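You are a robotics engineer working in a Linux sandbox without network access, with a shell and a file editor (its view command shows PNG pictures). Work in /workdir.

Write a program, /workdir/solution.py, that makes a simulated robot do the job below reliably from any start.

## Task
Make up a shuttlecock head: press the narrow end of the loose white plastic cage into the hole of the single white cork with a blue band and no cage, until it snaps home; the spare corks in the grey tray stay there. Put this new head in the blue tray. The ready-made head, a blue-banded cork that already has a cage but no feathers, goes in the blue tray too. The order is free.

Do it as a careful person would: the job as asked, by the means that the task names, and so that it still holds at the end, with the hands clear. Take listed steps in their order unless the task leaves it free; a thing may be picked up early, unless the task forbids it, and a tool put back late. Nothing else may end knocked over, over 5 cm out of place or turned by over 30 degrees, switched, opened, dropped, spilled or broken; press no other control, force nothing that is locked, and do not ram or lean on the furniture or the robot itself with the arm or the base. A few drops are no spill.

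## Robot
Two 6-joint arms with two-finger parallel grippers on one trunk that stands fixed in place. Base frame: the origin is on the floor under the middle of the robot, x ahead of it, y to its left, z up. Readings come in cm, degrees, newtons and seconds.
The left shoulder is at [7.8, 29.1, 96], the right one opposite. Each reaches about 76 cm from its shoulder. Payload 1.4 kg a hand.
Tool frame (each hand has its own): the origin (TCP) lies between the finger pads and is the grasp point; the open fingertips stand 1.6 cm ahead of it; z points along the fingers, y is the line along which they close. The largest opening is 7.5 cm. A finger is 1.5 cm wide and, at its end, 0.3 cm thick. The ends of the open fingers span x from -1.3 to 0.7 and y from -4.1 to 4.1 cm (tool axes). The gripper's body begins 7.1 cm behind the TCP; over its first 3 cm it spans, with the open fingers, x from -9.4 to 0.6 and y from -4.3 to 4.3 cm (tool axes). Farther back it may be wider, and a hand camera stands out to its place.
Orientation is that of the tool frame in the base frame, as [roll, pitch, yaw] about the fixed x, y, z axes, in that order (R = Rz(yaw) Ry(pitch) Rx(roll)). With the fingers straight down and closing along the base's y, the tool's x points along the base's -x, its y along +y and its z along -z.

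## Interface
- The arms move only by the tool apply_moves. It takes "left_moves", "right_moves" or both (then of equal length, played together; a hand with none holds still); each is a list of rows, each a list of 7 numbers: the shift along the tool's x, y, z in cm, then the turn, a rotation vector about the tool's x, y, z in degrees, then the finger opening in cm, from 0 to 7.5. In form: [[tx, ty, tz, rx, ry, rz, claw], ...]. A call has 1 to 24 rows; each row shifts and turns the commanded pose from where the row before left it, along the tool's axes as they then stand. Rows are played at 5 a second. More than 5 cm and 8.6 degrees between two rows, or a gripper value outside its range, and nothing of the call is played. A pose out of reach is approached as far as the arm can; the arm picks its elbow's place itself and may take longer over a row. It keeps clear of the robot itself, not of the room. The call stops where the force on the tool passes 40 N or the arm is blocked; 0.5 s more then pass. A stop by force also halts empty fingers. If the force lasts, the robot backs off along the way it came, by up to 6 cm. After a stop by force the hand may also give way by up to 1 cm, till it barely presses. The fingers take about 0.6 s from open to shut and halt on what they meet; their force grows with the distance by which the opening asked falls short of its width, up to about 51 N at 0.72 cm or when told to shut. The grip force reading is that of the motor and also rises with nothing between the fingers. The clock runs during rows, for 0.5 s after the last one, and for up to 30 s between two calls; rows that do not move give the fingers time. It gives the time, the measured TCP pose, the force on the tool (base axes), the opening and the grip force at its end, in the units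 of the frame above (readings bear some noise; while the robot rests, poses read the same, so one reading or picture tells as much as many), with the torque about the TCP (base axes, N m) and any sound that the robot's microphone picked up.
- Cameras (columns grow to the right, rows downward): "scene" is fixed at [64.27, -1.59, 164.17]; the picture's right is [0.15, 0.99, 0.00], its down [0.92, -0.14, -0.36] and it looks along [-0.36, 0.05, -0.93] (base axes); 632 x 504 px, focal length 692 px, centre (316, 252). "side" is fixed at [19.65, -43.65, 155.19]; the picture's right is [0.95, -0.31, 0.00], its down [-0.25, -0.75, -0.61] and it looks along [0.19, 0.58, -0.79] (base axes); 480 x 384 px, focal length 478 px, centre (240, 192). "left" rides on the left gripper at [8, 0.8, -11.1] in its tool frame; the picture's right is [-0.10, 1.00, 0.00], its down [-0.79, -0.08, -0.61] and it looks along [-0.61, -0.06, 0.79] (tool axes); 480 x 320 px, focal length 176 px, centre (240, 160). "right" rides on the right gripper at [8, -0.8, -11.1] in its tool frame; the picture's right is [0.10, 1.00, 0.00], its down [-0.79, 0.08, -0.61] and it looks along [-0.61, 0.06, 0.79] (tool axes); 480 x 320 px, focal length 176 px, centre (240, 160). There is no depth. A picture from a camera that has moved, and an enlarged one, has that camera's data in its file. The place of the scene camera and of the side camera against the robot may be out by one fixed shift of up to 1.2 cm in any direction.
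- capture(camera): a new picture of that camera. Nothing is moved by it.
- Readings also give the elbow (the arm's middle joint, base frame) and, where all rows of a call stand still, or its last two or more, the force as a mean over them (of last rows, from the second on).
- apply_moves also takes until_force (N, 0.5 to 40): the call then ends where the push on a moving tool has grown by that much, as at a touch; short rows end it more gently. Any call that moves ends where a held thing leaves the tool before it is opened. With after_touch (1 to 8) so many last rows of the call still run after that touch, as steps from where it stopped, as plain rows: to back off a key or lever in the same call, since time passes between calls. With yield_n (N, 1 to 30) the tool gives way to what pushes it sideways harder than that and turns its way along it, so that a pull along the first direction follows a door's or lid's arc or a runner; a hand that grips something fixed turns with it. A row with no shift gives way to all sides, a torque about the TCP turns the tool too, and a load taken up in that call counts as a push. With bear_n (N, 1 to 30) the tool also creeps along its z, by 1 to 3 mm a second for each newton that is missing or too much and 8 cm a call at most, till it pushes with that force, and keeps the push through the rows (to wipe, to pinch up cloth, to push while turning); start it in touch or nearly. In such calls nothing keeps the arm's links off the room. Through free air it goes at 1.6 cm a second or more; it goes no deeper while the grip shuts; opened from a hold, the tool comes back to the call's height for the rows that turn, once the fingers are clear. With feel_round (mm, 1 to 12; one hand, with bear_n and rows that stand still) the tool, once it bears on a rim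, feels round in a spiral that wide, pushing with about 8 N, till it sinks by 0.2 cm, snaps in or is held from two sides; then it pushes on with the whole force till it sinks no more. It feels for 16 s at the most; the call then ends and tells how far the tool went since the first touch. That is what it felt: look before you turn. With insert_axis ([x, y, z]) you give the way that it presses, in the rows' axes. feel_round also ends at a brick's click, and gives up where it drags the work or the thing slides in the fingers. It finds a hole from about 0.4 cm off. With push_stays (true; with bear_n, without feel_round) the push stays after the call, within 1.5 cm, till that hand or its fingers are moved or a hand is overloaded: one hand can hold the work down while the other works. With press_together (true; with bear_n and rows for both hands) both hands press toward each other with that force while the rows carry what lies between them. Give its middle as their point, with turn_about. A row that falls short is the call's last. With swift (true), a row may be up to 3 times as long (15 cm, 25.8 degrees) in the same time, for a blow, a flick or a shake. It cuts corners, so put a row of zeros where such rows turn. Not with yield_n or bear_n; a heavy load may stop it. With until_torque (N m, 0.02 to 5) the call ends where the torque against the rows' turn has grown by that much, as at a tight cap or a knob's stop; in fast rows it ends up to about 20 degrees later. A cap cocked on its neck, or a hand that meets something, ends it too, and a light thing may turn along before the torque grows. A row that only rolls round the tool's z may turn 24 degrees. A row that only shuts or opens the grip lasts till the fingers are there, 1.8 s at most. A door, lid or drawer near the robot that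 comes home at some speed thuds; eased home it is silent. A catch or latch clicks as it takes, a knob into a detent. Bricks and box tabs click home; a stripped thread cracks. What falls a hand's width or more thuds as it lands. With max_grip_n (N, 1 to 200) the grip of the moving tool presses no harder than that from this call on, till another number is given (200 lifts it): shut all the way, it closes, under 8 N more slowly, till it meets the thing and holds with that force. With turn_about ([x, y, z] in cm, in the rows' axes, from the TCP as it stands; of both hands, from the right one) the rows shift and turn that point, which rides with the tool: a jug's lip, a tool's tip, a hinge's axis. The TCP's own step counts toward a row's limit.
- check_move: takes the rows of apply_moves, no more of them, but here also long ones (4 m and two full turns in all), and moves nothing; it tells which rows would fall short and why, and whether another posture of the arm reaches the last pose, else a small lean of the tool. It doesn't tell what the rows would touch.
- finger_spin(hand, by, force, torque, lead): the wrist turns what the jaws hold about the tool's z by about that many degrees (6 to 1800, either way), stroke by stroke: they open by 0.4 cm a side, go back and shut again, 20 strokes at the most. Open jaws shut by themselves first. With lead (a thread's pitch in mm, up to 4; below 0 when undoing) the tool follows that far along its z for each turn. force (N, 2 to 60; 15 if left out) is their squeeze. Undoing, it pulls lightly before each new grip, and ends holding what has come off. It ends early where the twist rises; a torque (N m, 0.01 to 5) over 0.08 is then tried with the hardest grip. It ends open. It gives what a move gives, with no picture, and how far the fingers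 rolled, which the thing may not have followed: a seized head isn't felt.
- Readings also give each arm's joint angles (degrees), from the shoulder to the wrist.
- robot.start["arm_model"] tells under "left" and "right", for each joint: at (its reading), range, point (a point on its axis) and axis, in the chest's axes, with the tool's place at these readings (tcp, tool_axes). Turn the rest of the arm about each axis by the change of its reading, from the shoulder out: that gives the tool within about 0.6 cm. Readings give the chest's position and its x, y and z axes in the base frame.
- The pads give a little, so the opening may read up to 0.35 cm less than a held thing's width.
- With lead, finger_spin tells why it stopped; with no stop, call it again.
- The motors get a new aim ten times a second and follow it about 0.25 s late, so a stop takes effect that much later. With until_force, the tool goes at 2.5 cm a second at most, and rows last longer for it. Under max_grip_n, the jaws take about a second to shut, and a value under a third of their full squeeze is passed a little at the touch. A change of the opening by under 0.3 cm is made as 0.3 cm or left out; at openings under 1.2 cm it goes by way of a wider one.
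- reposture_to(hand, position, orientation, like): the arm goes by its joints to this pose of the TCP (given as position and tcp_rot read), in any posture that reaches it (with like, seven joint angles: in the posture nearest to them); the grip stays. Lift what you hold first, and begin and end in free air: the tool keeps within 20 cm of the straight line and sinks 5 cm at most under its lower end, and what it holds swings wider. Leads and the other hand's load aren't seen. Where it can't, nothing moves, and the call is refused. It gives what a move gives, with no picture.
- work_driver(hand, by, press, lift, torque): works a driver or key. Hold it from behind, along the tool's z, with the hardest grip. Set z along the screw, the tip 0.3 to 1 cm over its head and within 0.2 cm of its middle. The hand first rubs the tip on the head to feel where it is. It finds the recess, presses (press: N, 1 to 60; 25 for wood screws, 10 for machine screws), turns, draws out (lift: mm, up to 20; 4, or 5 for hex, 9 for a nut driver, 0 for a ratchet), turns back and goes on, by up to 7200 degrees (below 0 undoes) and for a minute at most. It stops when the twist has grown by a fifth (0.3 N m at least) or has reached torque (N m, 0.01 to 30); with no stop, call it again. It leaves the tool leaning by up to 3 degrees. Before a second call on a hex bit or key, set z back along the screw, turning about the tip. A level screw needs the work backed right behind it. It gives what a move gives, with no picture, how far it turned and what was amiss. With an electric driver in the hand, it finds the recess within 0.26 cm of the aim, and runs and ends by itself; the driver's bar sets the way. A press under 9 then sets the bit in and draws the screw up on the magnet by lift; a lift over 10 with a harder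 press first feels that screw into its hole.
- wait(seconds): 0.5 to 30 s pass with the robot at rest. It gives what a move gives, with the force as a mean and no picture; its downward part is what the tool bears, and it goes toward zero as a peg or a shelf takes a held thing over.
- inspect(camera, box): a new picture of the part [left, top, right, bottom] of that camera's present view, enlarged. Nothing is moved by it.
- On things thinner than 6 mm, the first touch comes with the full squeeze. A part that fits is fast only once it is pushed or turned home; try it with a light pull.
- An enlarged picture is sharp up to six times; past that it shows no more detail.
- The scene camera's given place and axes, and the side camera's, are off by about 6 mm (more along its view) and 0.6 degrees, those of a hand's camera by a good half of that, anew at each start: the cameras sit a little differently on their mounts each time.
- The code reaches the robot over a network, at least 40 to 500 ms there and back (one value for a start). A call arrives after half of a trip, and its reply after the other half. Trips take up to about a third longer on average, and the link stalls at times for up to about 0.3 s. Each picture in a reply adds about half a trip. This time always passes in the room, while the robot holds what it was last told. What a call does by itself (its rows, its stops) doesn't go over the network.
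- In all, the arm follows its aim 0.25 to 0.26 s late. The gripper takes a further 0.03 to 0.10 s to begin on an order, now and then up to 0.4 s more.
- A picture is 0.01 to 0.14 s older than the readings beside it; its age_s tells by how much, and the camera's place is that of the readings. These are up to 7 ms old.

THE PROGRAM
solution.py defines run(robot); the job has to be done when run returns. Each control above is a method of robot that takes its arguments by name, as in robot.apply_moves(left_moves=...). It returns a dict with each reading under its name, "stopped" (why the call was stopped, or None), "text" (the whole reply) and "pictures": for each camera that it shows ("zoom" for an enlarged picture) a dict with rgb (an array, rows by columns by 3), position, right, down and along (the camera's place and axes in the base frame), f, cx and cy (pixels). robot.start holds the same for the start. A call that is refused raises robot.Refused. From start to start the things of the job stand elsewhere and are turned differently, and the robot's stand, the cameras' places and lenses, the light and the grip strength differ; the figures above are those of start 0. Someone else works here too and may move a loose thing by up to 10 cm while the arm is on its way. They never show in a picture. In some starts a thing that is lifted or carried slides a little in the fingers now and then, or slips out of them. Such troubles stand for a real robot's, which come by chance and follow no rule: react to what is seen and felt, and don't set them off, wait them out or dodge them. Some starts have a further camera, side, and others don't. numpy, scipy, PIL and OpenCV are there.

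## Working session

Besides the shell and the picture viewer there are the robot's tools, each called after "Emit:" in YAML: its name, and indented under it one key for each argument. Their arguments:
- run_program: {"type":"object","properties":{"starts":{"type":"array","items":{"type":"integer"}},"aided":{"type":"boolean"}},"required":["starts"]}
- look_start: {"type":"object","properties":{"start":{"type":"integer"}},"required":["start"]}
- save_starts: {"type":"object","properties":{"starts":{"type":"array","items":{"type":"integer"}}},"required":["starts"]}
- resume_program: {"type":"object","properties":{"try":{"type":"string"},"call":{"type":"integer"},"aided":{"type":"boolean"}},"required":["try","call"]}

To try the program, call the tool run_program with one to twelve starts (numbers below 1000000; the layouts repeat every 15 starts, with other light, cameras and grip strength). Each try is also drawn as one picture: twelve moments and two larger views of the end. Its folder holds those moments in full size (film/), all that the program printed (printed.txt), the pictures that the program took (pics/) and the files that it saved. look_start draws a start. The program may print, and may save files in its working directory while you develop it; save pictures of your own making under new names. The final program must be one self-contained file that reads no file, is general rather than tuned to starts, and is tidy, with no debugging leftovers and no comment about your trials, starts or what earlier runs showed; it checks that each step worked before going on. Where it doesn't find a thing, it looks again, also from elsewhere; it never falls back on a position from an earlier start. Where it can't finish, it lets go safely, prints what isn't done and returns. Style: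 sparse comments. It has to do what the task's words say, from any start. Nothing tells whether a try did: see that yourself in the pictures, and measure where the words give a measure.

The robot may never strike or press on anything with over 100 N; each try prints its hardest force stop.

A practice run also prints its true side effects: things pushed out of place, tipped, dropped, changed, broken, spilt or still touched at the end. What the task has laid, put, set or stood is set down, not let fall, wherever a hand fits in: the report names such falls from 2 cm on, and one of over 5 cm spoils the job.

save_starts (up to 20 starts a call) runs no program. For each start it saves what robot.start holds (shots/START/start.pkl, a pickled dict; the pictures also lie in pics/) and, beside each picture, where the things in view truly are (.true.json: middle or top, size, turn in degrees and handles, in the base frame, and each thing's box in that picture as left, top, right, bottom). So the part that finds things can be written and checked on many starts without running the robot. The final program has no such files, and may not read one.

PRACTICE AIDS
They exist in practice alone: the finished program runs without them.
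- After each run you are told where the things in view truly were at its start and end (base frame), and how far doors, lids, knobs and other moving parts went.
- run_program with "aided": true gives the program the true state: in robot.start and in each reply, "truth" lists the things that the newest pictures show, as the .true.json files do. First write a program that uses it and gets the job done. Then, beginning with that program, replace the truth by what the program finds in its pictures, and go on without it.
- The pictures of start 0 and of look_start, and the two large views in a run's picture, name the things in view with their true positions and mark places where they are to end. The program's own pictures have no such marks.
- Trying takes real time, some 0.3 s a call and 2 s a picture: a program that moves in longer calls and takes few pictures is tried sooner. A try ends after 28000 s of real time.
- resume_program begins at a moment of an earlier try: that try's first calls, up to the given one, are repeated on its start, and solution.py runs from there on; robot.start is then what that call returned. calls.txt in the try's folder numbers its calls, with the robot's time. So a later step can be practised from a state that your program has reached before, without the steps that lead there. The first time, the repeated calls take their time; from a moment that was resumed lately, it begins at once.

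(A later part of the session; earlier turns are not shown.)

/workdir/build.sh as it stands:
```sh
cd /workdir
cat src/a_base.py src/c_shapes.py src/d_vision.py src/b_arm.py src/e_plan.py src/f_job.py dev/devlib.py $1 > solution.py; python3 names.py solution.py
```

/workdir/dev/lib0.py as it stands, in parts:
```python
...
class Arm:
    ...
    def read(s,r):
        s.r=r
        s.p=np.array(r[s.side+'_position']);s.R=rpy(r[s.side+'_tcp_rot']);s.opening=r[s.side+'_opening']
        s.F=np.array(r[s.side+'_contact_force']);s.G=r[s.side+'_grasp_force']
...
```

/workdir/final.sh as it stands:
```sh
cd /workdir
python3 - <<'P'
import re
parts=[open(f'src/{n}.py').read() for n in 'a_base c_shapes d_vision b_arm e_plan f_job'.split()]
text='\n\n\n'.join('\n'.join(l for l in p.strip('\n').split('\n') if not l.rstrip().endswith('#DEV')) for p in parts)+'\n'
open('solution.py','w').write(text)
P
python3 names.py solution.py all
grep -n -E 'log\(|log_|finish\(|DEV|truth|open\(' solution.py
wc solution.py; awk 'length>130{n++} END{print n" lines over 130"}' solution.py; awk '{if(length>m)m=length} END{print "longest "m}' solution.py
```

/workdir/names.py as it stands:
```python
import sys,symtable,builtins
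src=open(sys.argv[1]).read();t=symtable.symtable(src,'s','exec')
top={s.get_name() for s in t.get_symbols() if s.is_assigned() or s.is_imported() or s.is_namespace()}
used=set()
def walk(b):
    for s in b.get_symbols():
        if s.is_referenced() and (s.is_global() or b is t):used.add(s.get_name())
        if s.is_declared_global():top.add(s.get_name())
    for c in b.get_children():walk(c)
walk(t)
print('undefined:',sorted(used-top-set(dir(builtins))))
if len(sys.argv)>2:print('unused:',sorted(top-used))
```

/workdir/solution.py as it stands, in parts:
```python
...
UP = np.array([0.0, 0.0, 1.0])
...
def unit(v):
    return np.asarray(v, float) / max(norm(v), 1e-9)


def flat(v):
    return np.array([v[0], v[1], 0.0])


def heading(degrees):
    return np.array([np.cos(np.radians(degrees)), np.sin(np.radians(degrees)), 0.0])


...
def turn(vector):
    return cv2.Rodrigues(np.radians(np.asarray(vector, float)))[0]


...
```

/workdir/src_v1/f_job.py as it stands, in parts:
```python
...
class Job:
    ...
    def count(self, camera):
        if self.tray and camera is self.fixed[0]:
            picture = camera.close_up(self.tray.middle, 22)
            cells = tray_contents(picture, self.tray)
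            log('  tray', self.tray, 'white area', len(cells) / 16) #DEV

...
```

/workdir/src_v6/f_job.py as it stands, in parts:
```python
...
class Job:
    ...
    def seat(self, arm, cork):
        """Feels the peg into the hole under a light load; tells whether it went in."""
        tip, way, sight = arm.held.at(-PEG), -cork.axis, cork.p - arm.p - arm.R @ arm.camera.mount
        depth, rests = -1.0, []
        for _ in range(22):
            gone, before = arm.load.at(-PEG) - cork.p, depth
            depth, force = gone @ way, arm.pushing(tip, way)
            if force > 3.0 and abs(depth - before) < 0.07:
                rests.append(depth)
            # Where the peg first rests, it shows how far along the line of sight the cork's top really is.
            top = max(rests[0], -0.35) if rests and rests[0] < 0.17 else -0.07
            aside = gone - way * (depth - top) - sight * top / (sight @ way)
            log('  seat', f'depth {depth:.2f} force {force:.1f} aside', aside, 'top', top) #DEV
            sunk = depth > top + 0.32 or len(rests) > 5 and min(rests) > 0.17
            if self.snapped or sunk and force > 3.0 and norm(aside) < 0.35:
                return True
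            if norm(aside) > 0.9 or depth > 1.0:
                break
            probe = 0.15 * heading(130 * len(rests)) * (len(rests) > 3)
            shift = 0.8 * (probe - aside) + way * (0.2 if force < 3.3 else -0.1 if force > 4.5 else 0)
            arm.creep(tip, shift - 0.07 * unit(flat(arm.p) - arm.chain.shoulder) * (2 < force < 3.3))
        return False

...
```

```bash
cd /workdir && python3 - <<'E'
def sub(f,a,b):
    s=open(f).read();assert s.count(a)==1,(f,a,s.count(a));open(f,'w').write(s.replace(a,b))
f='src/f_job.py'
sub(f,'''        depth, rests = -1.0, []
        for _ in range(22):
''','''        inward, depth, rests = unit(arm.chain.shoulder - flat(arm.p)), -1.0, []
        for _ in range(24):
''')
sub(f,'''            probe = 0.15 * heading(130 * len(rests)) * (len(rests) > 3)
''','''            probe = 0.15 * turn(UP * 130 * (len(rests) // 4 - 1)) @ inward * (len(rests) > 3)
''')
sub(f,'''shift - 0.07 * unit(flat(arm.p) - arm.chain.shoulder) * (2 < force < 3.3))''','''shift + 0.07 * inward * (2 < force < 3.3))''')
E
bash final.sh; sed -n '/^class Job/,$p' solution.py | sed -n '/def line_up/,$p'
```

```text
undefined: []
unused: ['run']
 1444  8807 69272 solution.py
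 lines over 130
longest 124
    def line_up(self, arm, cork):
        """Brings the peg to just above the hole, watching both in the same picture; gives the cork's pose."""
        up = cork.axis
        for step in range(16):
            picture = arm.camera.close_up((arm.load.at(1.0) + cork.p) / 2, 3.6 + norm(arm.load.p - cork.p) / 3)
            cage = fit(picture, arm.load, FINE)
            if cage.match < 0.7 or angle(cage.axis, arm.load.axis) > 4:
                raise Setback("the cage has moved in the hand")
            arm.held = cage.seen_from(arm.p, arm.R)
            cork = fit(picture, cork, FINE, cage)
            if cork.match < 0.7 or angle(cork.axis, up) > 8:
                raise Setback("the cork has moved")
            tip = cage.at(-PEG)
            gap = (tip - cork.p) @ up
            if gap > 1.2:
                up = unit(up + cork.axis)
            aside, twist = cork.p + up * gap - tip, turn_of(swing(cage.axis, up))
            if gap < 0.6 and norm(aside) < 0.07 + 0.005 * step:
                return Thing("cork", cork.p, swing(cork.axis, up) @ cork.R)
            drop = np.clip(gap - 0.48, -0.5, 0.5 if gap > 1.3 else 0.25)
            if gap > 1.2 or norm(twist) > 3:
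                arm.nudge(aside - up * drop - np.cross(np.radians(twist), tip - arm.p), twist)
            else:
                arm.creep(arm.held.at(-PEG), 0.8 * aside - up * drop)
        raise Setback("the peg does not come over the hole")

    def seat(self, arm, cork):
        """Feels the peg into the hole under a light load; tells whether it went in."""
        tip, way, sight = arm.held.at(-PEG), -cork.axis, cork.p - arm.p - arm.R @ arm.camera.mount
        inward, depth, rests = unit(arm.chain.shoulder - flat(arm.p)), -1.0, []
        for _ in range(24):
            gone, before = arm.load.at(-PEG) - cork.p, depth
            depth, force = gone @ way, arm.pushing(tip, way)
            if force > 3.0 and abs(depth - before) < 0.07:
                rests.append(depth)
            # Where the peg first rests, it shows how far along the line of sight the cork's top really is.
            top = max(rests[0], -0.35) if rests and rests[0] < 0.17 else -0.07
            aside = gone - way * (depth - top) - sight * top / (sight @ way)
            sunk = depth > top + 0.32 or len(rests) > 5 and min(rests) > 0.17
            if self.snapped or sunk and force > 3.0 and norm(aside) < 0.35:
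                return True
            if norm(aside) > 0.9 or depth > 1.0:
                break
            probe = 0.15 * turn(UP * 130 * (len(rests) // 4 - 1)) @ inward * (len(rests) > 3)
            shift = 0.8 * (probe - aside) + way * (0.2 if force < 3.3 else -0.1 if force > 4.5 else 0)
            arm.creep(tip, shift + 0.07 * inward * (2 < force < 3.3))
        return False

    def in_line(self, arm):
        """Whether the cork sits square under the held cage, and that stands upright."""
        picture = arm.camera.close_up(arm.load.at(0.3), 4.0)
        cage = fit(picture, arm.load.taken_for("cage"), FINE)
        cork = fit(picture, cage.taken_for("cork").moved(-0.12 * cage.axis), FINE, cage)
        if cage.match > 0.7:
            arm.held = cage.seen_from(arm.p, arm.R).taken_for(arm.held.kind)
        square = angle(cork.axis, cage.axis) < 6 and norm(cork.p - cage.p) < 0.45
        return min(cage.match, cork.match) > 0.6 and square and angle(cage.axis, self.vertical) < 9

    def press(self, arm):
        """Short pushes along the cage, each harder than the last, until it snaps."""
        self.pressed_fully = False
        for force in PRESS_FORCES:
            if self.snapped or not self.in_line(arm):
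                break
            arm.push(arm.held.at(-CORK), -arm.load.axis, (force, force, 4))
        else:
            self.pressed_fully = True

    def lift_off(self, arm):
        """Raises the cage, and sees whether the cork comes along."""
        arm.follow([(arm.p, arm.R)], step=0.7)
        arm.nudge(arm.p + 2.6 * self.vertical - arm.aim, step=0.6)
        head = fit(arm.camera.close_up(arm.load.at(0.5), 5.0), arm.load.taken_for("head"), FINE)
        joined = head.match > 0.45 and norm(head.p - arm.load.p) < 0.8
        arm.held = arm.held.taken_for("head" if joined or self.snapped else "cage")
        return arm.held.kind == "head"

    def assemble(self, arm, cork, R):
        """Presses the held cage into the cork."""
        self.begun = True
        R = swing(R @ arm.held.axis, self.vertical) @ R
        beyond = flat(cork.p - 2.0 * R[:, 0])  # from there the cage does not hide the cork
        self.carry(arm, beyond + UP * (arm.level + CORK) - R @ arm.held.at(-PEG), R, 3.5)
        self.check_held(arm)
        if not self.well_held(arm):
            raise Setback("the cage has slid in the fingers")
        seen = cork
        for _ in range(4):
            seen = self.closer_look(arm, seen)
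            if not seen.upright or norm(flat(seen.p - cork.p)) > 5:
                raise Setback("the cork has moved")
            self.vertical = seen.axis
            R = swing(arm.load.axis, seen.axis) @ arm.R
            arm.nudge(seen.at(2.2) - R @ arm.held.at(-PEG) - arm.p, turn_of(R @ arm.R.T), step=0.8)
            if self.seat(arm, self.line_up(arm, seen)):
                self.press(arm)
            if self.lift_off(arm):
                return self.table.forget(cork)
        raise Setback("the cage does not go into the cork")

    def bring(self, thing, home):
        """Stands a part that lies or stands badly where the home arm can work on it."""
        def leaning(R):
            return max(angle(R[:, 2], -UP), angle(R[:, 2], -thing.axis) * (thing.tilt < 120)) / 10

        for arm in self.nearest_arms(thing):
            if self.pick(arm, thing, range(-40, 45, 5), leaning):
                return self.set_down(arm, home)
        raise Setback(f"the {thing.kind} is out of reach")

    def make_head(self, cork, cage):
        home = self.nearest_arms(cork, cage)[0]
        if self.press_pose(home, cork) is None:
            self.bring(cork, home)
        elif not (cage.upright and self.pick(home, cage, [PRESS_LEAN])):
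            self.bring(cage, home)

    # -- the whole

    def go_on_with(self, arm):
        """Takes a held thing to where it belongs."""
        cork = first(self.table.found("cork"))
        if arm.held.kind == "cage" and cork:
            R = self.press_pose(arm, cork)
            if R is not None and self.well_held(arm):
                self.assemble(arm, cork, R)
            else:
                self.regrasps += R is not None
        if arm.held.kind == "head" and self.begun and not self.pressed_home and self.heads_in_tray():
            self.stand_on_table(arm, True, lambda spot: 0.6 * abs(arm.distance(spot) - 37) + 0.08 * norm(spot - arm.p))
            self.press(arm)
            self.lift_off(arm)
            if not self.pressed_home:
                raise Setback("the cage does not snap home")
        if arm.held.kind == "head" and self.table.tray:
            self.deliver(arm)
        else:
            self.set_down(arm, self.nearest_arms(arm.load, *self.table.things)[0])

    def step(self):
        """Looks, and does the next thing; tells whether the job is done."""
        self.survey()
        head, cork, cage = (first(self.table.found(kind)) for kind in ("head", "cork", "cage"))
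        if not any(arm.held for arm in self.arms):
            if not self.table.tray:
                raise Setback("the blue tray was not found")
            if head:
                self.fetch(head)
            elif self.pressed_home and self.heads_in_tray() == 2:
                return True
            elif cork and cage and not self.snapped:
                self.make_head(cork, cage)
            else:
                raise Setback("a part was not found")
        for arm in self.arms:
            if arm.held:
                self.go_on_with(arm)
        return False

    def recover(self):
        """Eases off whatever a hand was doing."""
        for arm in self.arms:
            if arm.opening < 1.0:
                arm.held = None
            if not arm.held and arm.claw == 0:
                arm.play([], claw=round(min(7.5, max(arm.opening + SPARE, 4.0)), 2), hold=3)
            if arm.held:
                arm.follow([(arm.p, arm.R)])
                arm.nudge(UP * max(0, arm.level + 4 - arm.load.bottom()), step=0.7)
                self.check_held(arm)

    def give_up(self):
        """Sets down what is still held, clears the hands and tells what is left undone."""
        with suppress(*self.troubles):
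            self.recover()
        for arm in self.arms:
            with suppress(*self.troubles):
                if arm.held:
                    self.set_down(arm, arm)
            with suppress(*self.troubles):
                if arm.held:
                    self.release(arm, "table")
                self.park(arm)
        if not self.pressed_home:
            print("Not done: the cage is not pressed home into the cork.")
        print(f"Not done: {self.heads_in_tray()} of the 2 heads were last seen in the blue tray.")


def run(robot):
    job, upset = Job(robot), False
    for _ in range(25):
        try:
            if upset:
                job.recover()
            upset = False
            if job.step():
                print("Both heads lie in the blue tray.")
                return
        except job.troubles as trouble:
            print(f"Looking again, as {trouble}.")
            upset = True
    job.give_up()
```

```bash
cd /workdir && ls && wc -l solution.py && grep -c DEV solution.py; cat final.sh; cat ends.py
```

```text
brief.sh
build.sh
dev
ends.py
fake.py
final.sh
mont.py
names.py
pics
pics.py
runs
seats.py
sh.sh
shots
show.sh
solution.py
src
src_v1
src_v2
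src_v3
src_v4
src_v5
src_v6
start0
t1.py
t10.py
t11.py
t12.py
t13.py
t14.py
t15.py
t16.py
t2.py
t20.py
t21.py
t22.py
t23.py
t24.py
t25.py
t26.py
t3.py
t4.py
t5.py
t6.py
t7.py
t8.py
t9.py
tr.py
v
1444 solution.py
0
cd /workdir
python3 - <<'P'
import re
parts=[open(f'src/{n}.py').read() for n in 'a_base c_shapes d_vision b_arm e_plan f_job'.split()]
text='\n\n\n'.join('\n'.join(l for l in p.strip('\n').split('\n') if not l.rstrip().endswith('#DEV')) for p in parts)+'\n'
open('solution.py','w').write(text)
P
python3 names.py solution.py all
grep -n -E 'log\(|log_|finish\(|DEV|truth|open\(' solution.py
wc solution.py; awk 'length>130{n++} END{print n" lines over 130"}' solution.py; awk '{if(length>m)m=length} END{print "longest "m}' solution.py
"""ends.py runs...: the tray in the last scene picture of each run"""
import sys;args=sys.argv[1:];sys.argv=sys.argv[:1]
exec(open('/workdir/t11.py').read().split("if __name__")[0])
tiles=[]
for run in args:
    pic=loadpic(sorted(glob.glob(f'/workdir/{run}/pics/*_scene.png'),key=lambda f:int(f.split('/')[-1].split('_')[0]))[-1])
    tr=sorted([fit(pic,t,((40,2),(70,1))) for t in find_trays(pic)],key=lambda t:-t.match)
    t=levelled(onto_table(pic,tr[0]),TABLE);c=tray_contents(pic,t)
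    k=int(11*pic['f']/norm(t.middle-pic['position']))
    u,v=proj(pic,t.middle).astype(int);im=np.pad(pic['rgb'],((k,k),(k,k),(0,0)))[v:v+2*k,u:u+2*k].copy()
    im=cv2.resize(im,(300,300),interpolation=cv2.INTER_CUBIC)
    cv2.putText(im,f'{run[5:]} {len(c)/16:.1f}',(3,15),0,.5,(255,255,0));tiles.append(im)
while len(tiles)%4:tiles.append(0*tiles[0])
cv2.imwrite('ends.png',np.vstack([np.hstack(tiles[i:i+4]) for i in range(0,len(tiles),4)])[...,::-1])
```

```bash
cd /workdir && sed -n 1,480p solution.py
```

```text
"""Makes up a shuttlecock head and lays it, with the ready-made one, in the blue tray.

Lengths are in cm, angles in degrees and forces in N. A pose is a point and a rotation matrix.
"""
from contextlib import suppress
from dataclasses import dataclass
from functools import lru_cache
from itertools import islice, product

import cv2
import numpy as np
from scipy.optimize import least_squares
from scipy.spatial.transform import Rotation

TABLE = 75.0
UP = np.array([0.0, 0.0, 1.0])
FINGERS_DOWN = np.diag([-1.0, 1.0, -1.0])
JOINT_STIFFNESS = np.radians([80, 80, 80, 10, 10, 10])  # N m a degree


class Setback(Exception):
    """A step did not work; the job is taken up again from a fresh look."""


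# ---------------------------------------------------------------- geometry

def norm(v):
    return float(np.linalg.norm(v))


def unit(v):
    return np.asarray(v, float) / max(norm(v), 1e-9)


def flat(v):
    return np.array([v[0], v[1], 0.0])


def heading(degrees):
    return np.array([np.cos(np.radians(degrees)), np.sin(np.radians(degrees)), 0.0])


def bearing(v):
    return float(np.degrees(np.arctan2(v[1], v[0])))


def angle(a, b):
    return float(np.degrees(np.arctan2(norm(np.cross(a, b)), np.dot(a, b))))


def turn(vector):
    return cv2.Rodrigues(np.radians(np.asarray(vector, float)))[0]


def turn_of(R):
    return Rotation.from_matrix(R).as_rotvec(degrees=True)


def swing(a, b):
    """The least rotation that takes direction a to b."""
    axis = np.cross(a, b)
    if norm(axis) < 1e-9:
        axis = np.cross(a, [0.6, 0.8, 0.1])
    return turn(unit(axis) * angle(a, b))


def hand_pose(yaw, lean=0.0, bank=0.0):
    """Fingers down, leaning forward along the yaw and banked to its left."""
    return turn([0, 0, yaw]) @ turn([0, -lean, 0]) @ turn([bank, 0, 0]) @ FINGERS_DOWN


# ---------------------------------------------------------------- shapes
# A part's origin is where cork and cage meet; its z runs from the cork to the cage's wide end.

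PEG, RING, CORK = 0.52, 3.25, 2.3
TRAY = np.array([15.0, 11.0, 3.5])
MIDDLE = {"cage": 1.6, "cork": -0.7, "head": 0.7, "tray": 2.0}
HALF = {"cage": 3.1, "cork": 2.1, "head": 4.0, "tray": 11.0}
RESTING = {"cork": (0, 28, 57, 84, 180), "cage": (0, 76, 180), "head": (0, 81, 180)}
PLASTIC, WHITE, BLUE, TAN, HOLE = range(5)
CHROMA = np.array([0.06, 0.07, 0.45, -0.2, -0.12])

# Bands round the axis: radius and height at one edge, the same at the other, paint, density.
CAGE_BANDS = [(0, -PEG, 0.6, -PEG, PLASTIC, 2.3), (0.6, -PEG, 0.6, 0, PLASTIC, 2.3), (0, 0.04, 1.21, 0.04, PLASTIC, 2.6),
              (1.21, 0, 1.34, 0.99, PLASTIC, 0.5), (1.76, 3.05, 1.9, 3.05, PLASTIC, 0.8),
              (1.83, 3.05, 1.92, 3.42, PLASTIC, 1.7), (1.85, 3.42, 1.99, 3.42, PLASTIC, 0.8)]
DOME = [(1.3 * np.sin(a), -1.0 - 1.3 * np.cos(a)) for a in np.linspace(0, np.pi / 2, 7)]
CORK_BANDS = [*((*low, *high, WHITE, 1) for low, high in zip(DOME, DOME[1:])), (1.3, -1.0, 1.3, -0.47, WHITE, 1),
              (1.325, -0.47, 1.325, -0.03, BLUE, 1), (1.3, -0.03, 1.3, 0, WHITE, 1), (1.3, 0, 1.125, 0, WHITE, 1)]
CORK_TOP = [(1.125, 0, 0.59, 0, TAN, 1), (0.59, 0, 0, 0, HOLE, 1)]


def lathe(r0, z0, r1, z1, paint, density, step):
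    """Samples of a band; each is a point, its normal times its area, an area seen from all sides, and a paint."""
    m = int(np.ceil(np.hypot(r1 - r0, z1 - z0) / step))
    rings = []
    for i, t in enumerate((np.arange(m) + 0.5) / m):
        r, z = r0 + t * (r1 - r0), z0 + t * (z1 - z0)
        n = max(4, int(np.ceil(2 * np.pi * r / step)))
        a = (np.arange(n) + 0.38 * i) * 2 * np.pi / n
        c, s, k = np.cos(a), np.sin(a), density * 2 * np.pi * r / n / m
        normal = k * (z1 - z0) * c, k * (z1 - z0) * s, k * (r0 - r1)
        rings.append(np.stack(np.broadcast_arrays(r * c, r * s, z, *normal, 0, paint), 1))
    return rings


def ribs(step):
    n = int(3.3 / step)
    t = (np.arange(n) + 0.5) / n
    strands = []
    for a, (out, side) in product(np.arange(8) * np.pi / 4, ((0.068, 0), (-0.068, 0), (0, 0.068), (0, -0.068))):
        r = 1.108 + 0.765 * t + out
        x, y = r * np.cos(a) - side * np.sin(a), r * np.sin(a) + side * np.cos(a)
        strands.append(np.stack(np.broadcast_arrays(x, y, 3.38 * t, 0, 0, 0, 0.155 / n, PLASTIC), 1))
    return strands


def block(size, step):
    """Samples of the top and the walls of a box."""
    n = np.ceil(size / step).astype(int)
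    faces = []
    for axis, sign in ((0, 1), (0, -1), (1, 1), (1, -1), (2, 1)):
        ticks = [[sign / 2] if i == axis else (np.arange(n[i]) + 0.5) / n[i] - 0.5 for i in range(3)]
        points = (np.stack(np.meshgrid(*ticks), -1).reshape(-1, 3) + UP / 2) * size
        rest = np.r_[np.eye(3)[axis] * sign * np.prod(size) / size[axis] / len(points), 0, BLUE]
        faces.append(np.c_[points, np.tile(rest, (len(points), 1))])
    return faces


@lru_cache(None)
def shape(kind, step):
    if kind == "tray":
        return np.vstack(block(TRAY, step))
    bands = {"cage": CAGE_BANDS, "cork": CORK_BANDS + CORK_TOP, "head": CAGE_BANDS + CORK_BANDS}[kind]
    return np.vstack([ring for band in bands for ring in lathe(*band, step)] + ([] if kind == "cork" else ribs(step)))


@dataclass(eq=False)
class Thing:
    kind: str
    p: np.ndarray
    R: np.ndarray
    match: float = 0.0

    @property
    def axis(self):
        return self.R[:, 2]

    @property
    def tilt(self):
        return angle(self.axis, UP)

    @property
    def upright(self):
        return self.tilt < 15

    @property
    def unrest(self):
        """How far the tilt is from any in which the thing can rest."""
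        return min(abs(self.tilt - tilt) for tilt in RESTING[self.kind])

    @property
    def middle(self):
        return self.at(MIDDLE[self.kind])

    def at(self, height):
        return self.p + self.axis * height

    def points(self):
        return shape(self.kind, 0.5)[:, :3] @ self.R.T + self.p

    def bottom(self):
        return float(self.points()[:, 2].min())

    def taken_for(self, kind):
        return Thing(kind, self.p, self.R, self.match)

    def moved(self, shift, twist=(0, 0, 0)):
        """The same thing shifted, and turned about its middle."""
        R = turn(twist) @ self.R
        return Thing(self.kind, self.middle + shift - R[:, 2] * MIDDLE[self.kind], R, self.match)

    def seen_from(self, p, R):
        return Thing(self.kind, R.T @ (self.p - p), R.T @ self.R, self.match)

    def carried(self, p, R):
        return Thing(self.kind, R @ self.p + p, R @ self.R, self.match)


# ---------------------------------------------------------------- pictures
# Everything is told by its blue-to-yellow tint against the table, which shadows leave alone.

def camera_axes(picture):
    return Rotation.from_matrix(np.array([picture["right"], picture["down"], picture["along"]], float)).as_matrix()


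def camera_matrix(picture):
    """Takes a direction in the base frame to a pixel."""
    f = picture["f"]
    return np.array([[f, 0, picture["cx"] - 0.5], [0, f, picture["cy"] - 0.5], [0, 0, 1]]) @ camera_axes(picture)


def resample(picture, homography, size, fine, zone=True):
    """Brightness and blueness, measured against the table, on a grid that the homography maps into the picture."""
    shrink = np.array([[1 / fine, 0, 0.5 / fine - 0.5], [0, 1 / fine, 0.5 / fine - 0.5], [0, 0, 1]])
    image = cv2.warpPerspective(picture["rgb"].astype(np.float32), homography @ shrink, (size * fine, size * fine),
                                flags=cv2.INTER_LINEAR | cv2.WARP_INVERSE_MAP)
    image = cv2.resize(image, (size, size), interpolation=cv2.INTER_AREA) + 0.01
    light = image.mean(2)
    table = (np.abs(image[..., 2] - image[..., 0]) < 0.35 * light) & (light > 5) & zone
    if table.sum() > 10:
        table &= light > 0.6 * np.percentile(light[table], 80)
        image /= np.median(image[table] / light[table, None], 0) * np.median(light[table])
    else:
        image *= 0
    image = cv2.GaussianBlur(image, (0, 0), 0.9)
    return image.mean(2), image[..., 2] - 0.25 * image[..., 0] - 0.75 * image[..., 1]


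def grown(mask, size):
    return cv2.dilate(mask.astype(np.uint8), np.ones((size, size), np.uint8)) > 0


def backdrop(tint, size):
    """What is left of a tint without the small things."""
    return (cv2.medianBlur(np.clip(tint * 500 + 128.5, 0, 255).astype(np.uint8), size) - 128.0) / 500


def enclosed(mask):
    """The inside of the convex hull of a mask's largest patch."""
    inside = np.zeros(mask.shape, np.uint8)
    patches = cv2.findContours(mask.astype(np.uint8), cv2.RETR_EXTERNAL, cv2.CHAIN_APPROX_SIMPLE)[0]
    if patches:
        cv2.fillConvexPoly(inside, cv2.convexHull(max(patches, key=cv2.contourArea)), 1)
    return ~grown(inside == 0, 3)


class View:
    """A square cut of a picture, n cells wide, that looks straight at a point."""

    def __init__(self, picture, point, half, n):
        self.eye = np.array(picture["position"], float)
        ray, camera = unit(point - self.eye), camera_axes(picture)
        right = unit(np.cross(camera[1], ray))
        self.axes = np.array([right, np.cross(ray, right), ray])
        self.n, self.cell = n, 2 * half / n
        self.f = norm(point - self.eye) / self.cell
        fine = int(np.clip(np.ceil(picture["f"] / self.f / max(camera[2] @ ray, 0.3)), 1, 6))
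        rays = np.array([[1, 0, (1 - n) / 2], [0, 1, (1 - n) / 2], [0, 0, self.f]])
        self.light, self.blue = resample(picture, camera_matrix(picture) @ self.axes.T @ rays, n, fine)
        self.chroma = self.blue / np.maximum(self.light, 0.22)
        self.grey = np.abs(self.chroma) < 0.13
        self.lit = ~grown((self.light < 0.4) & self.grey, 5 if n > 45 else 3)
        broad = int(0.8 / self.cell) * 2 + 1
        self.clear = self.lit & ~grown(~grown(self.chroma < 0.3, broad), broad + 4)  # neither the hand nor the tray

    def render(self, thing):
        """How much of each cell each paint covers."""
        samples, n = shape(thing.kind, round(0.7 * self.cell, 2)), self.n
        rays = samples[:, :3] @ thing.R.T + thing.p - self.eye
        local = rays @ self.axes.T
        facing = -np.einsum("ij,ij->i", samples[:, 3:6] @ thing.R.T, rays) / local[:, 2]
        paint = samples[:, 7].astype(int)
        shown = np.where(paint == PLASTIC, np.abs(facing), np.maximum(facing, 0)) + samples[:, 6]
        area = shown * (self.f / local[:, 2]) ** 2
        place = np.clip(local[:, :2] / local[:, 2:] * self.f + (n + 1) / 2, 0, n + 0.999)
        cell = place.astype(int)
        u, v = (place - cell).T
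        at = (cell[:, 1] * (n + 2) + cell[:, 0]) * 5 + paint
        cover = np.bincount(np.r_[at, at + 5, at + 5 * (n + 2), at + 5 * (n + 3)],
                            np.tile(area, 4) * np.r_[(1 - u) * (1 - v), u * (1 - v), (1 - u) * v, u * v], 5 * (n + 2) ** 2)
        cover = cover.reshape(n + 2, n + 2, 5)[1:-1, 1:-1].astype(np.float32)
        cover[..., PLASTIC] = 1 - np.exp(-cover[..., PLASTIC])
        return cv2.GaussianBlur(cover, (0, 0), 0.9)


def expected_blue(cover):
    plastic = cover[..., PLASTIC]
    return CHROMA[PLASTIC] * plastic + (cover[..., 1:] @ CHROMA[1:]) * (1 - 0.6 * plastic)


def squashed(blue):
    return np.arcsinh(blue / 0.06).astype(np.float32)


def misfit_of(view, kind, other):
    """A function that gives the cell by cell misfit of a pose, with the colours fitted as well."""
    front = view.render(other) if other else np.zeros((view.n, view.n, 5))
    use = (view.lit if kind == "tray" else view.clear).copy()
    if kind != "cork":
        use &= front[..., 1:].sum(2) < 0.1
    if kind == "cage":
        use &= ~grown(~view.grey, 3)
    if kind == "tray":
        use &= ~grown(front.sum(2) > 0.1, 3)
        outline = np.maximum(np.clip(view.chroma / 0.45 - 0.15, 0, 1), enclosed(view.chroma > 0.3))
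    u, v = np.indices(use.shape)[:, use] / view.n - 0.5
    one = np.ones(len(u))

    def regress(columns, values, prior, firmness):
        A, prior = np.column_stack(columns), np.array(prior, float)
        return A @ (prior + np.linalg.solve(A.T @ A + np.diag(firmness), A.T @ (values - A @ prior))) - values

    def misfit(thing):
        cover = view.render(thing)[use]
        if kind == "tray":
            return (cover[:, BLUE] - outline[use]) / 0.15
        if kind == "cage":
            return regress([cover[:, PLASTIC], one, u, v], view.chroma[use],
                           [CHROMA[PLASTIC], 0, 0, 0], [view.n ** 2 / 50, 0.1, 0.1, 0.1]) / 0.01
        plastic = np.maximum(cover[:, PLASTIC], front[use][:, PLASTIC])
        bare, veiled = cover[:, 1:] * (1 - plastic[:, None]), cover[:, 2:] * plastic[:, None]
        return regress([plastic, bare, veiled, bare[:, 1] * u, bare[:, 1] * v, one], view.blue[use],
                       [*CHROMA, *(0.2 * CHROMA[2:]), 0, 0, 0], np.full(11, 0.3)) / 0.025

    return misfit, use


def fit(picture, thing, levels=((28, 0.6), (50, 0.3), (100, 0.0)), other=None):
    """Refines a pose from coarse to fine, and scores how well it matches the picture (1 at best)."""
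    for n, spare in levels:
        view = View(picture, thing.middle, HALF[thing.kind] + spare, n)
        misfit, use = misfit_of(view, thing.kind, other)
        firm, anchor = np.eye(3) * (3 if n <= 50 else 0.3), (0.5, 0.5, 0.5)
        if thing.kind == "cork":
            firm += 100 * np.outer(thing.axis, thing.axis)
        if thing.kind == "tray":
            firm, anchor = np.diag([60, 60, 1]), (0.5, 0.5, 4)

        def residual(x, start=thing):
            return np.r_[misfit(start.moved(x[:3], 25 * x[3:])), firm @ x[3:], x[:3] * anchor]

        def slopes(x):
            h = 0.4 * view.cell / (4 if thing.kind == "tray" else 1)
            return np.stack([(residual(x + e) - residual(x - e)) / (2 * h) for e in h * np.eye(6)], 1)

        x = least_squares(residual, np.zeros(6), slopes, loss="soft_l1", max_nfev=12, ftol=1e-4).x
        thing = thing.moved(x[:3], 25 * x[3:])
    cover = view.render(thing)
    body = cover.sum(2) > 0.15
    near = use & grown(body, 2 * int(0.12 * n / 2) + 1)
    if thing.kind == "tray":
        plausible = thing.tilt < 12 and abs(thing.p[2] - TABLE) < 9 and (use & body).sum() > 0.15 * body.sum()
        thing.match = 1 - float(np.sqrt(np.mean((0.15 * misfit(thing)) ** 2))) if plausible else 0.0
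        return thing
    if (view.clear & body).sum() < 0.45 * max(body.sum(), 20) or near.sum() < 20:
        thing.match = 0.0
        return thing
    if other and thing.kind == "cork":
        cover += view.render(other)
    drawn, seen = squashed(expected_blue(cover)[near]), squashed(view.blue[near])
    thing.match = float(np.nan_to_num(np.corrcoef(drawn, seen)[0, 1]))
    band = cover[near][:, BLUE] * (1 - cover[near][:, PLASTIC])
    if n > 45 and band.max() > 0.5 and band @ view.blue[near] < 0.13 * band @ band:
        thing.match *= 0.5
    return thing


def resting_poses(kinds, place):
    poses = [Thing(kind, np.zeros(3), turn([0, 0, yaw]) @ turn([0, tilt, 0]))
             for kind in kinds for tilt in RESTING[kind] for yaw in (range(0, 360, 20) if tilt % 180 else (0,))]
    return [thing.moved(flat(place - thing.middle) + UP * (TABLE - thing.bottom())) for thing in poses]


def search(picture, poses, reach, other=None):
    """The one of the poses, shifted by up to the reach, that best explains the picture."""
    half = max(HALF[thing.kind] for thing in poses) + 0.3 + reach
    view = View(picture, poses[0].middle, half, int(6 * half))
    clear = view.clear & (view.render(other).sum(2) < 0.6) if other else view.clear
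    seen = squashed(view.blue - backdrop(view.blue * clear, 23)) * clear
    clear, pad = clear.astype(np.float32), int(reach / view.cell)
    best, best_gain = poses[0], 0.0
    for thing in poses:
        drawn = squashed(expected_blue(view.render(thing)))[pad:-pad, pad:-pad]
        gain = 2 * cv2.matchTemplate(seen, drawn, cv2.TM_CCORR) - cv2.matchTemplate(clear, drawn ** 2, cv2.TM_CCORR)
        _, top, _, (u, v) = cv2.minMaxLoc(gain)
        if top > best_gain:
            ray = thing.middle - view.eye + view.cell * (view.axes[0] * (u - pad) + view.axes[1] * (v - pad))
            best, best_gain = thing.moved(view.eye + ray * (thing.middle[2] - view.eye[2]) / ray[2] - thing.middle), top
    return best


def follow_up(picture, thing, reach, other=None):
    """Fits a thing where it is expected or, failing that, wherever it is within the reach."""
    near = fit(picture, thing, other=other)
    if near.match > 0.9:
        return near
    far = fit(picture, search(picture, [thing], reach, other), other=other)
    return far if far.match > near.match else near


def onto_table(picture, thing):
    """Slides a thing along the line of sight until it rests on the table."""
    ray = thing.middle - picture["position"]
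    return thing.moved(ray * (TABLE - thing.bottom()) / ray[2])


def mirrored(picture, thing):
    """The pose that leans toward the camera as much as this one leans away, and looks much the same."""
    ray = unit(thing.middle - picture["position"])
    return thing.moved(0, turn_of(swing(thing.axis, thing.axis - 2 * ray * (ray @ thing.axis))))


def identify(picture, kinds, place, reach=1.5, other=None):
    """The part that best explains a close-up; what looks like a cage or a cork may be half of a head."""
    fits = [fit(picture, search(picture, resting_poses(kinds, place), reach, other), other=other)]
    rest = [kind for kind in kinds if kind != fits[0].kind]
    if rest and 0.4 < fits[0].match < 0.92:
        fits.append(fit(picture, search(picture, resting_poses(rest, place), reach, other), other=other))
    for thing in [thing for thing in fits if thing.match > 0.7]:
        if thing.kind == "cage":
            fits.append(fit(picture, mirrored(picture, thing), other=other))
        if thing.kind == "cage" or thing.kind == "cork" and thing.tilt > 68:
            fits.append(fit(picture, thing.taken_for("head"), other=other))
    return onto_table(picture, max(fits, key=lambda thing: thing.match - 0.003 * thing.unrest))


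def levelled(tray, height):
    return Thing("tray", flat(tray.middle) + UP * height, turn([0, 0, bearing(tray.R[:, 0])]), tray.match)


class Plan:
    """A picture redrawn as a map of a level plane over the table."""
    corner, cell, n = np.array([-10.0, -55.0]), 0.25, 440

    def __init__(self, picture, height):
        grid = np.array([[self.cell, 0, self.corner[0]], [0, self.cell, self.corner[1]], [0, 0, height]])
        grid[:, 2] -= picture["position"]
        homography = camera_matrix(picture) @ grid
        v, u = np.indices((self.n, self.n))
        self.light, blue = resample(picture, homography, self.n, 2, np.abs(self.corner[0] + self.cell * u - 52) < 18)
        self.light[homography[2, 0] * u + homography[2, 1] * v + homography[2, 2] < 3] = 0
        self.chroma = blue / np.maximum(self.light, 0.4) * (self.light > 0)

    def place(self, u, v):
        return np.r_[self.corner + self.cell * np.array([u, v]), TABLE]

    def spots(self):
        """Places of small things that stand out from the table, the plainest first."""
        hidden = grown((self.light < 0.4) & (np.abs(self.chroma) < 0.13), 3)
        ground = backdrop(self.chroma, 41)
        offset = cv2.GaussianBlur(np.clip(self.chroma - ground, -0.15, 0.15) * ~hidden, (0, 0), 1.5)
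        score = cv2.GaussianBlur(np.abs(offset) * (np.abs(ground) < 0.035), (0, 0), 4.5)
        v, u = np.nonzero((score > 0.011) & (score >= cv2.dilate(score, np.ones((11, 11)))))
        return [self.place(u[i], v[i]) for i in np.argsort(-score[v, u])]

    def room(self):
        """How far each cell lies from anything that is not plain table."""
        plain = (np.abs(cv2.GaussianBlur(self.chroma, (0, 0), 2)) < 0.025) & (self.light > 0.4)
        return cv2.distanceTransform(plain.astype(np.uint8), cv2.DIST_L2, 5) * self.cell


def find_trays(picture):
    """Rough poses of the large blue patches in a picture."""
    rim, foot = Plan(picture, TABLE + TRAY[2]), Plan(picture, TABLE)
    masks = [cv2.morphologyEx((plan.chroma > 0.25).astype(np.uint8), cv2.MORPH_CLOSE, np.ones((15, 15)))
             for plan in (rim, foot)]
    mask, trays = cv2.morphologyEx(masks[0] & masks[1], cv2.MORPH_OPEN, np.ones((9, 9))), []
    for outline in cv2.findContours(mask, cv2.RETR_EXTERNAL, cv2.CHAIN_APPROX_SIMPLE)[0]:
        if 0.3 < cv2.contourArea(outline) * rim.cell ** 2 / (TRAY[0] * TRAY[1]) < 1.5:
            centre, _, yaw = cv2.minAreaRect(outline)
            trays += [Thing("tray", rim.place(*centre), turn([0, 0, yaw + quarter])) for quarter in (0, 90)]
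    return trays


def tray_contents(picture, tray):
    """The cells (points in the tray's frame) where something white hides the tray's floor."""
    plan = Plan(picture, tray.p[2] + 1.6)
    v, u = np.nonzero((plan.light > 0.55) & (plan.chroma < 0.3))
    cells = (np.c_[plan.corner + plan.cell * np.c_[u, v], np.full(len(u), tray.p[2] + 1.6)] - tray.p) @ tray.R
    rays = cells - (picture["position"] - tray.p) @ tray.R
    rim, floor = (cells + rays / rays[:, 2:] * (height - 1.6) for height in (TRAY[2], 0.3))
    return cells[(np.maximum(np.abs(rim), np.abs(floor))[:, :2] < TRAY[:2] / 2 - 0.6).all(1)]


class Camera:
    """A fixed camera, or that of an arm, whose place on its mount is then corrected by the fingertips."""

    def __init__(self, robot, name, arm=None):
        self.robot, self.name, self.arm = robot, name, arm
```

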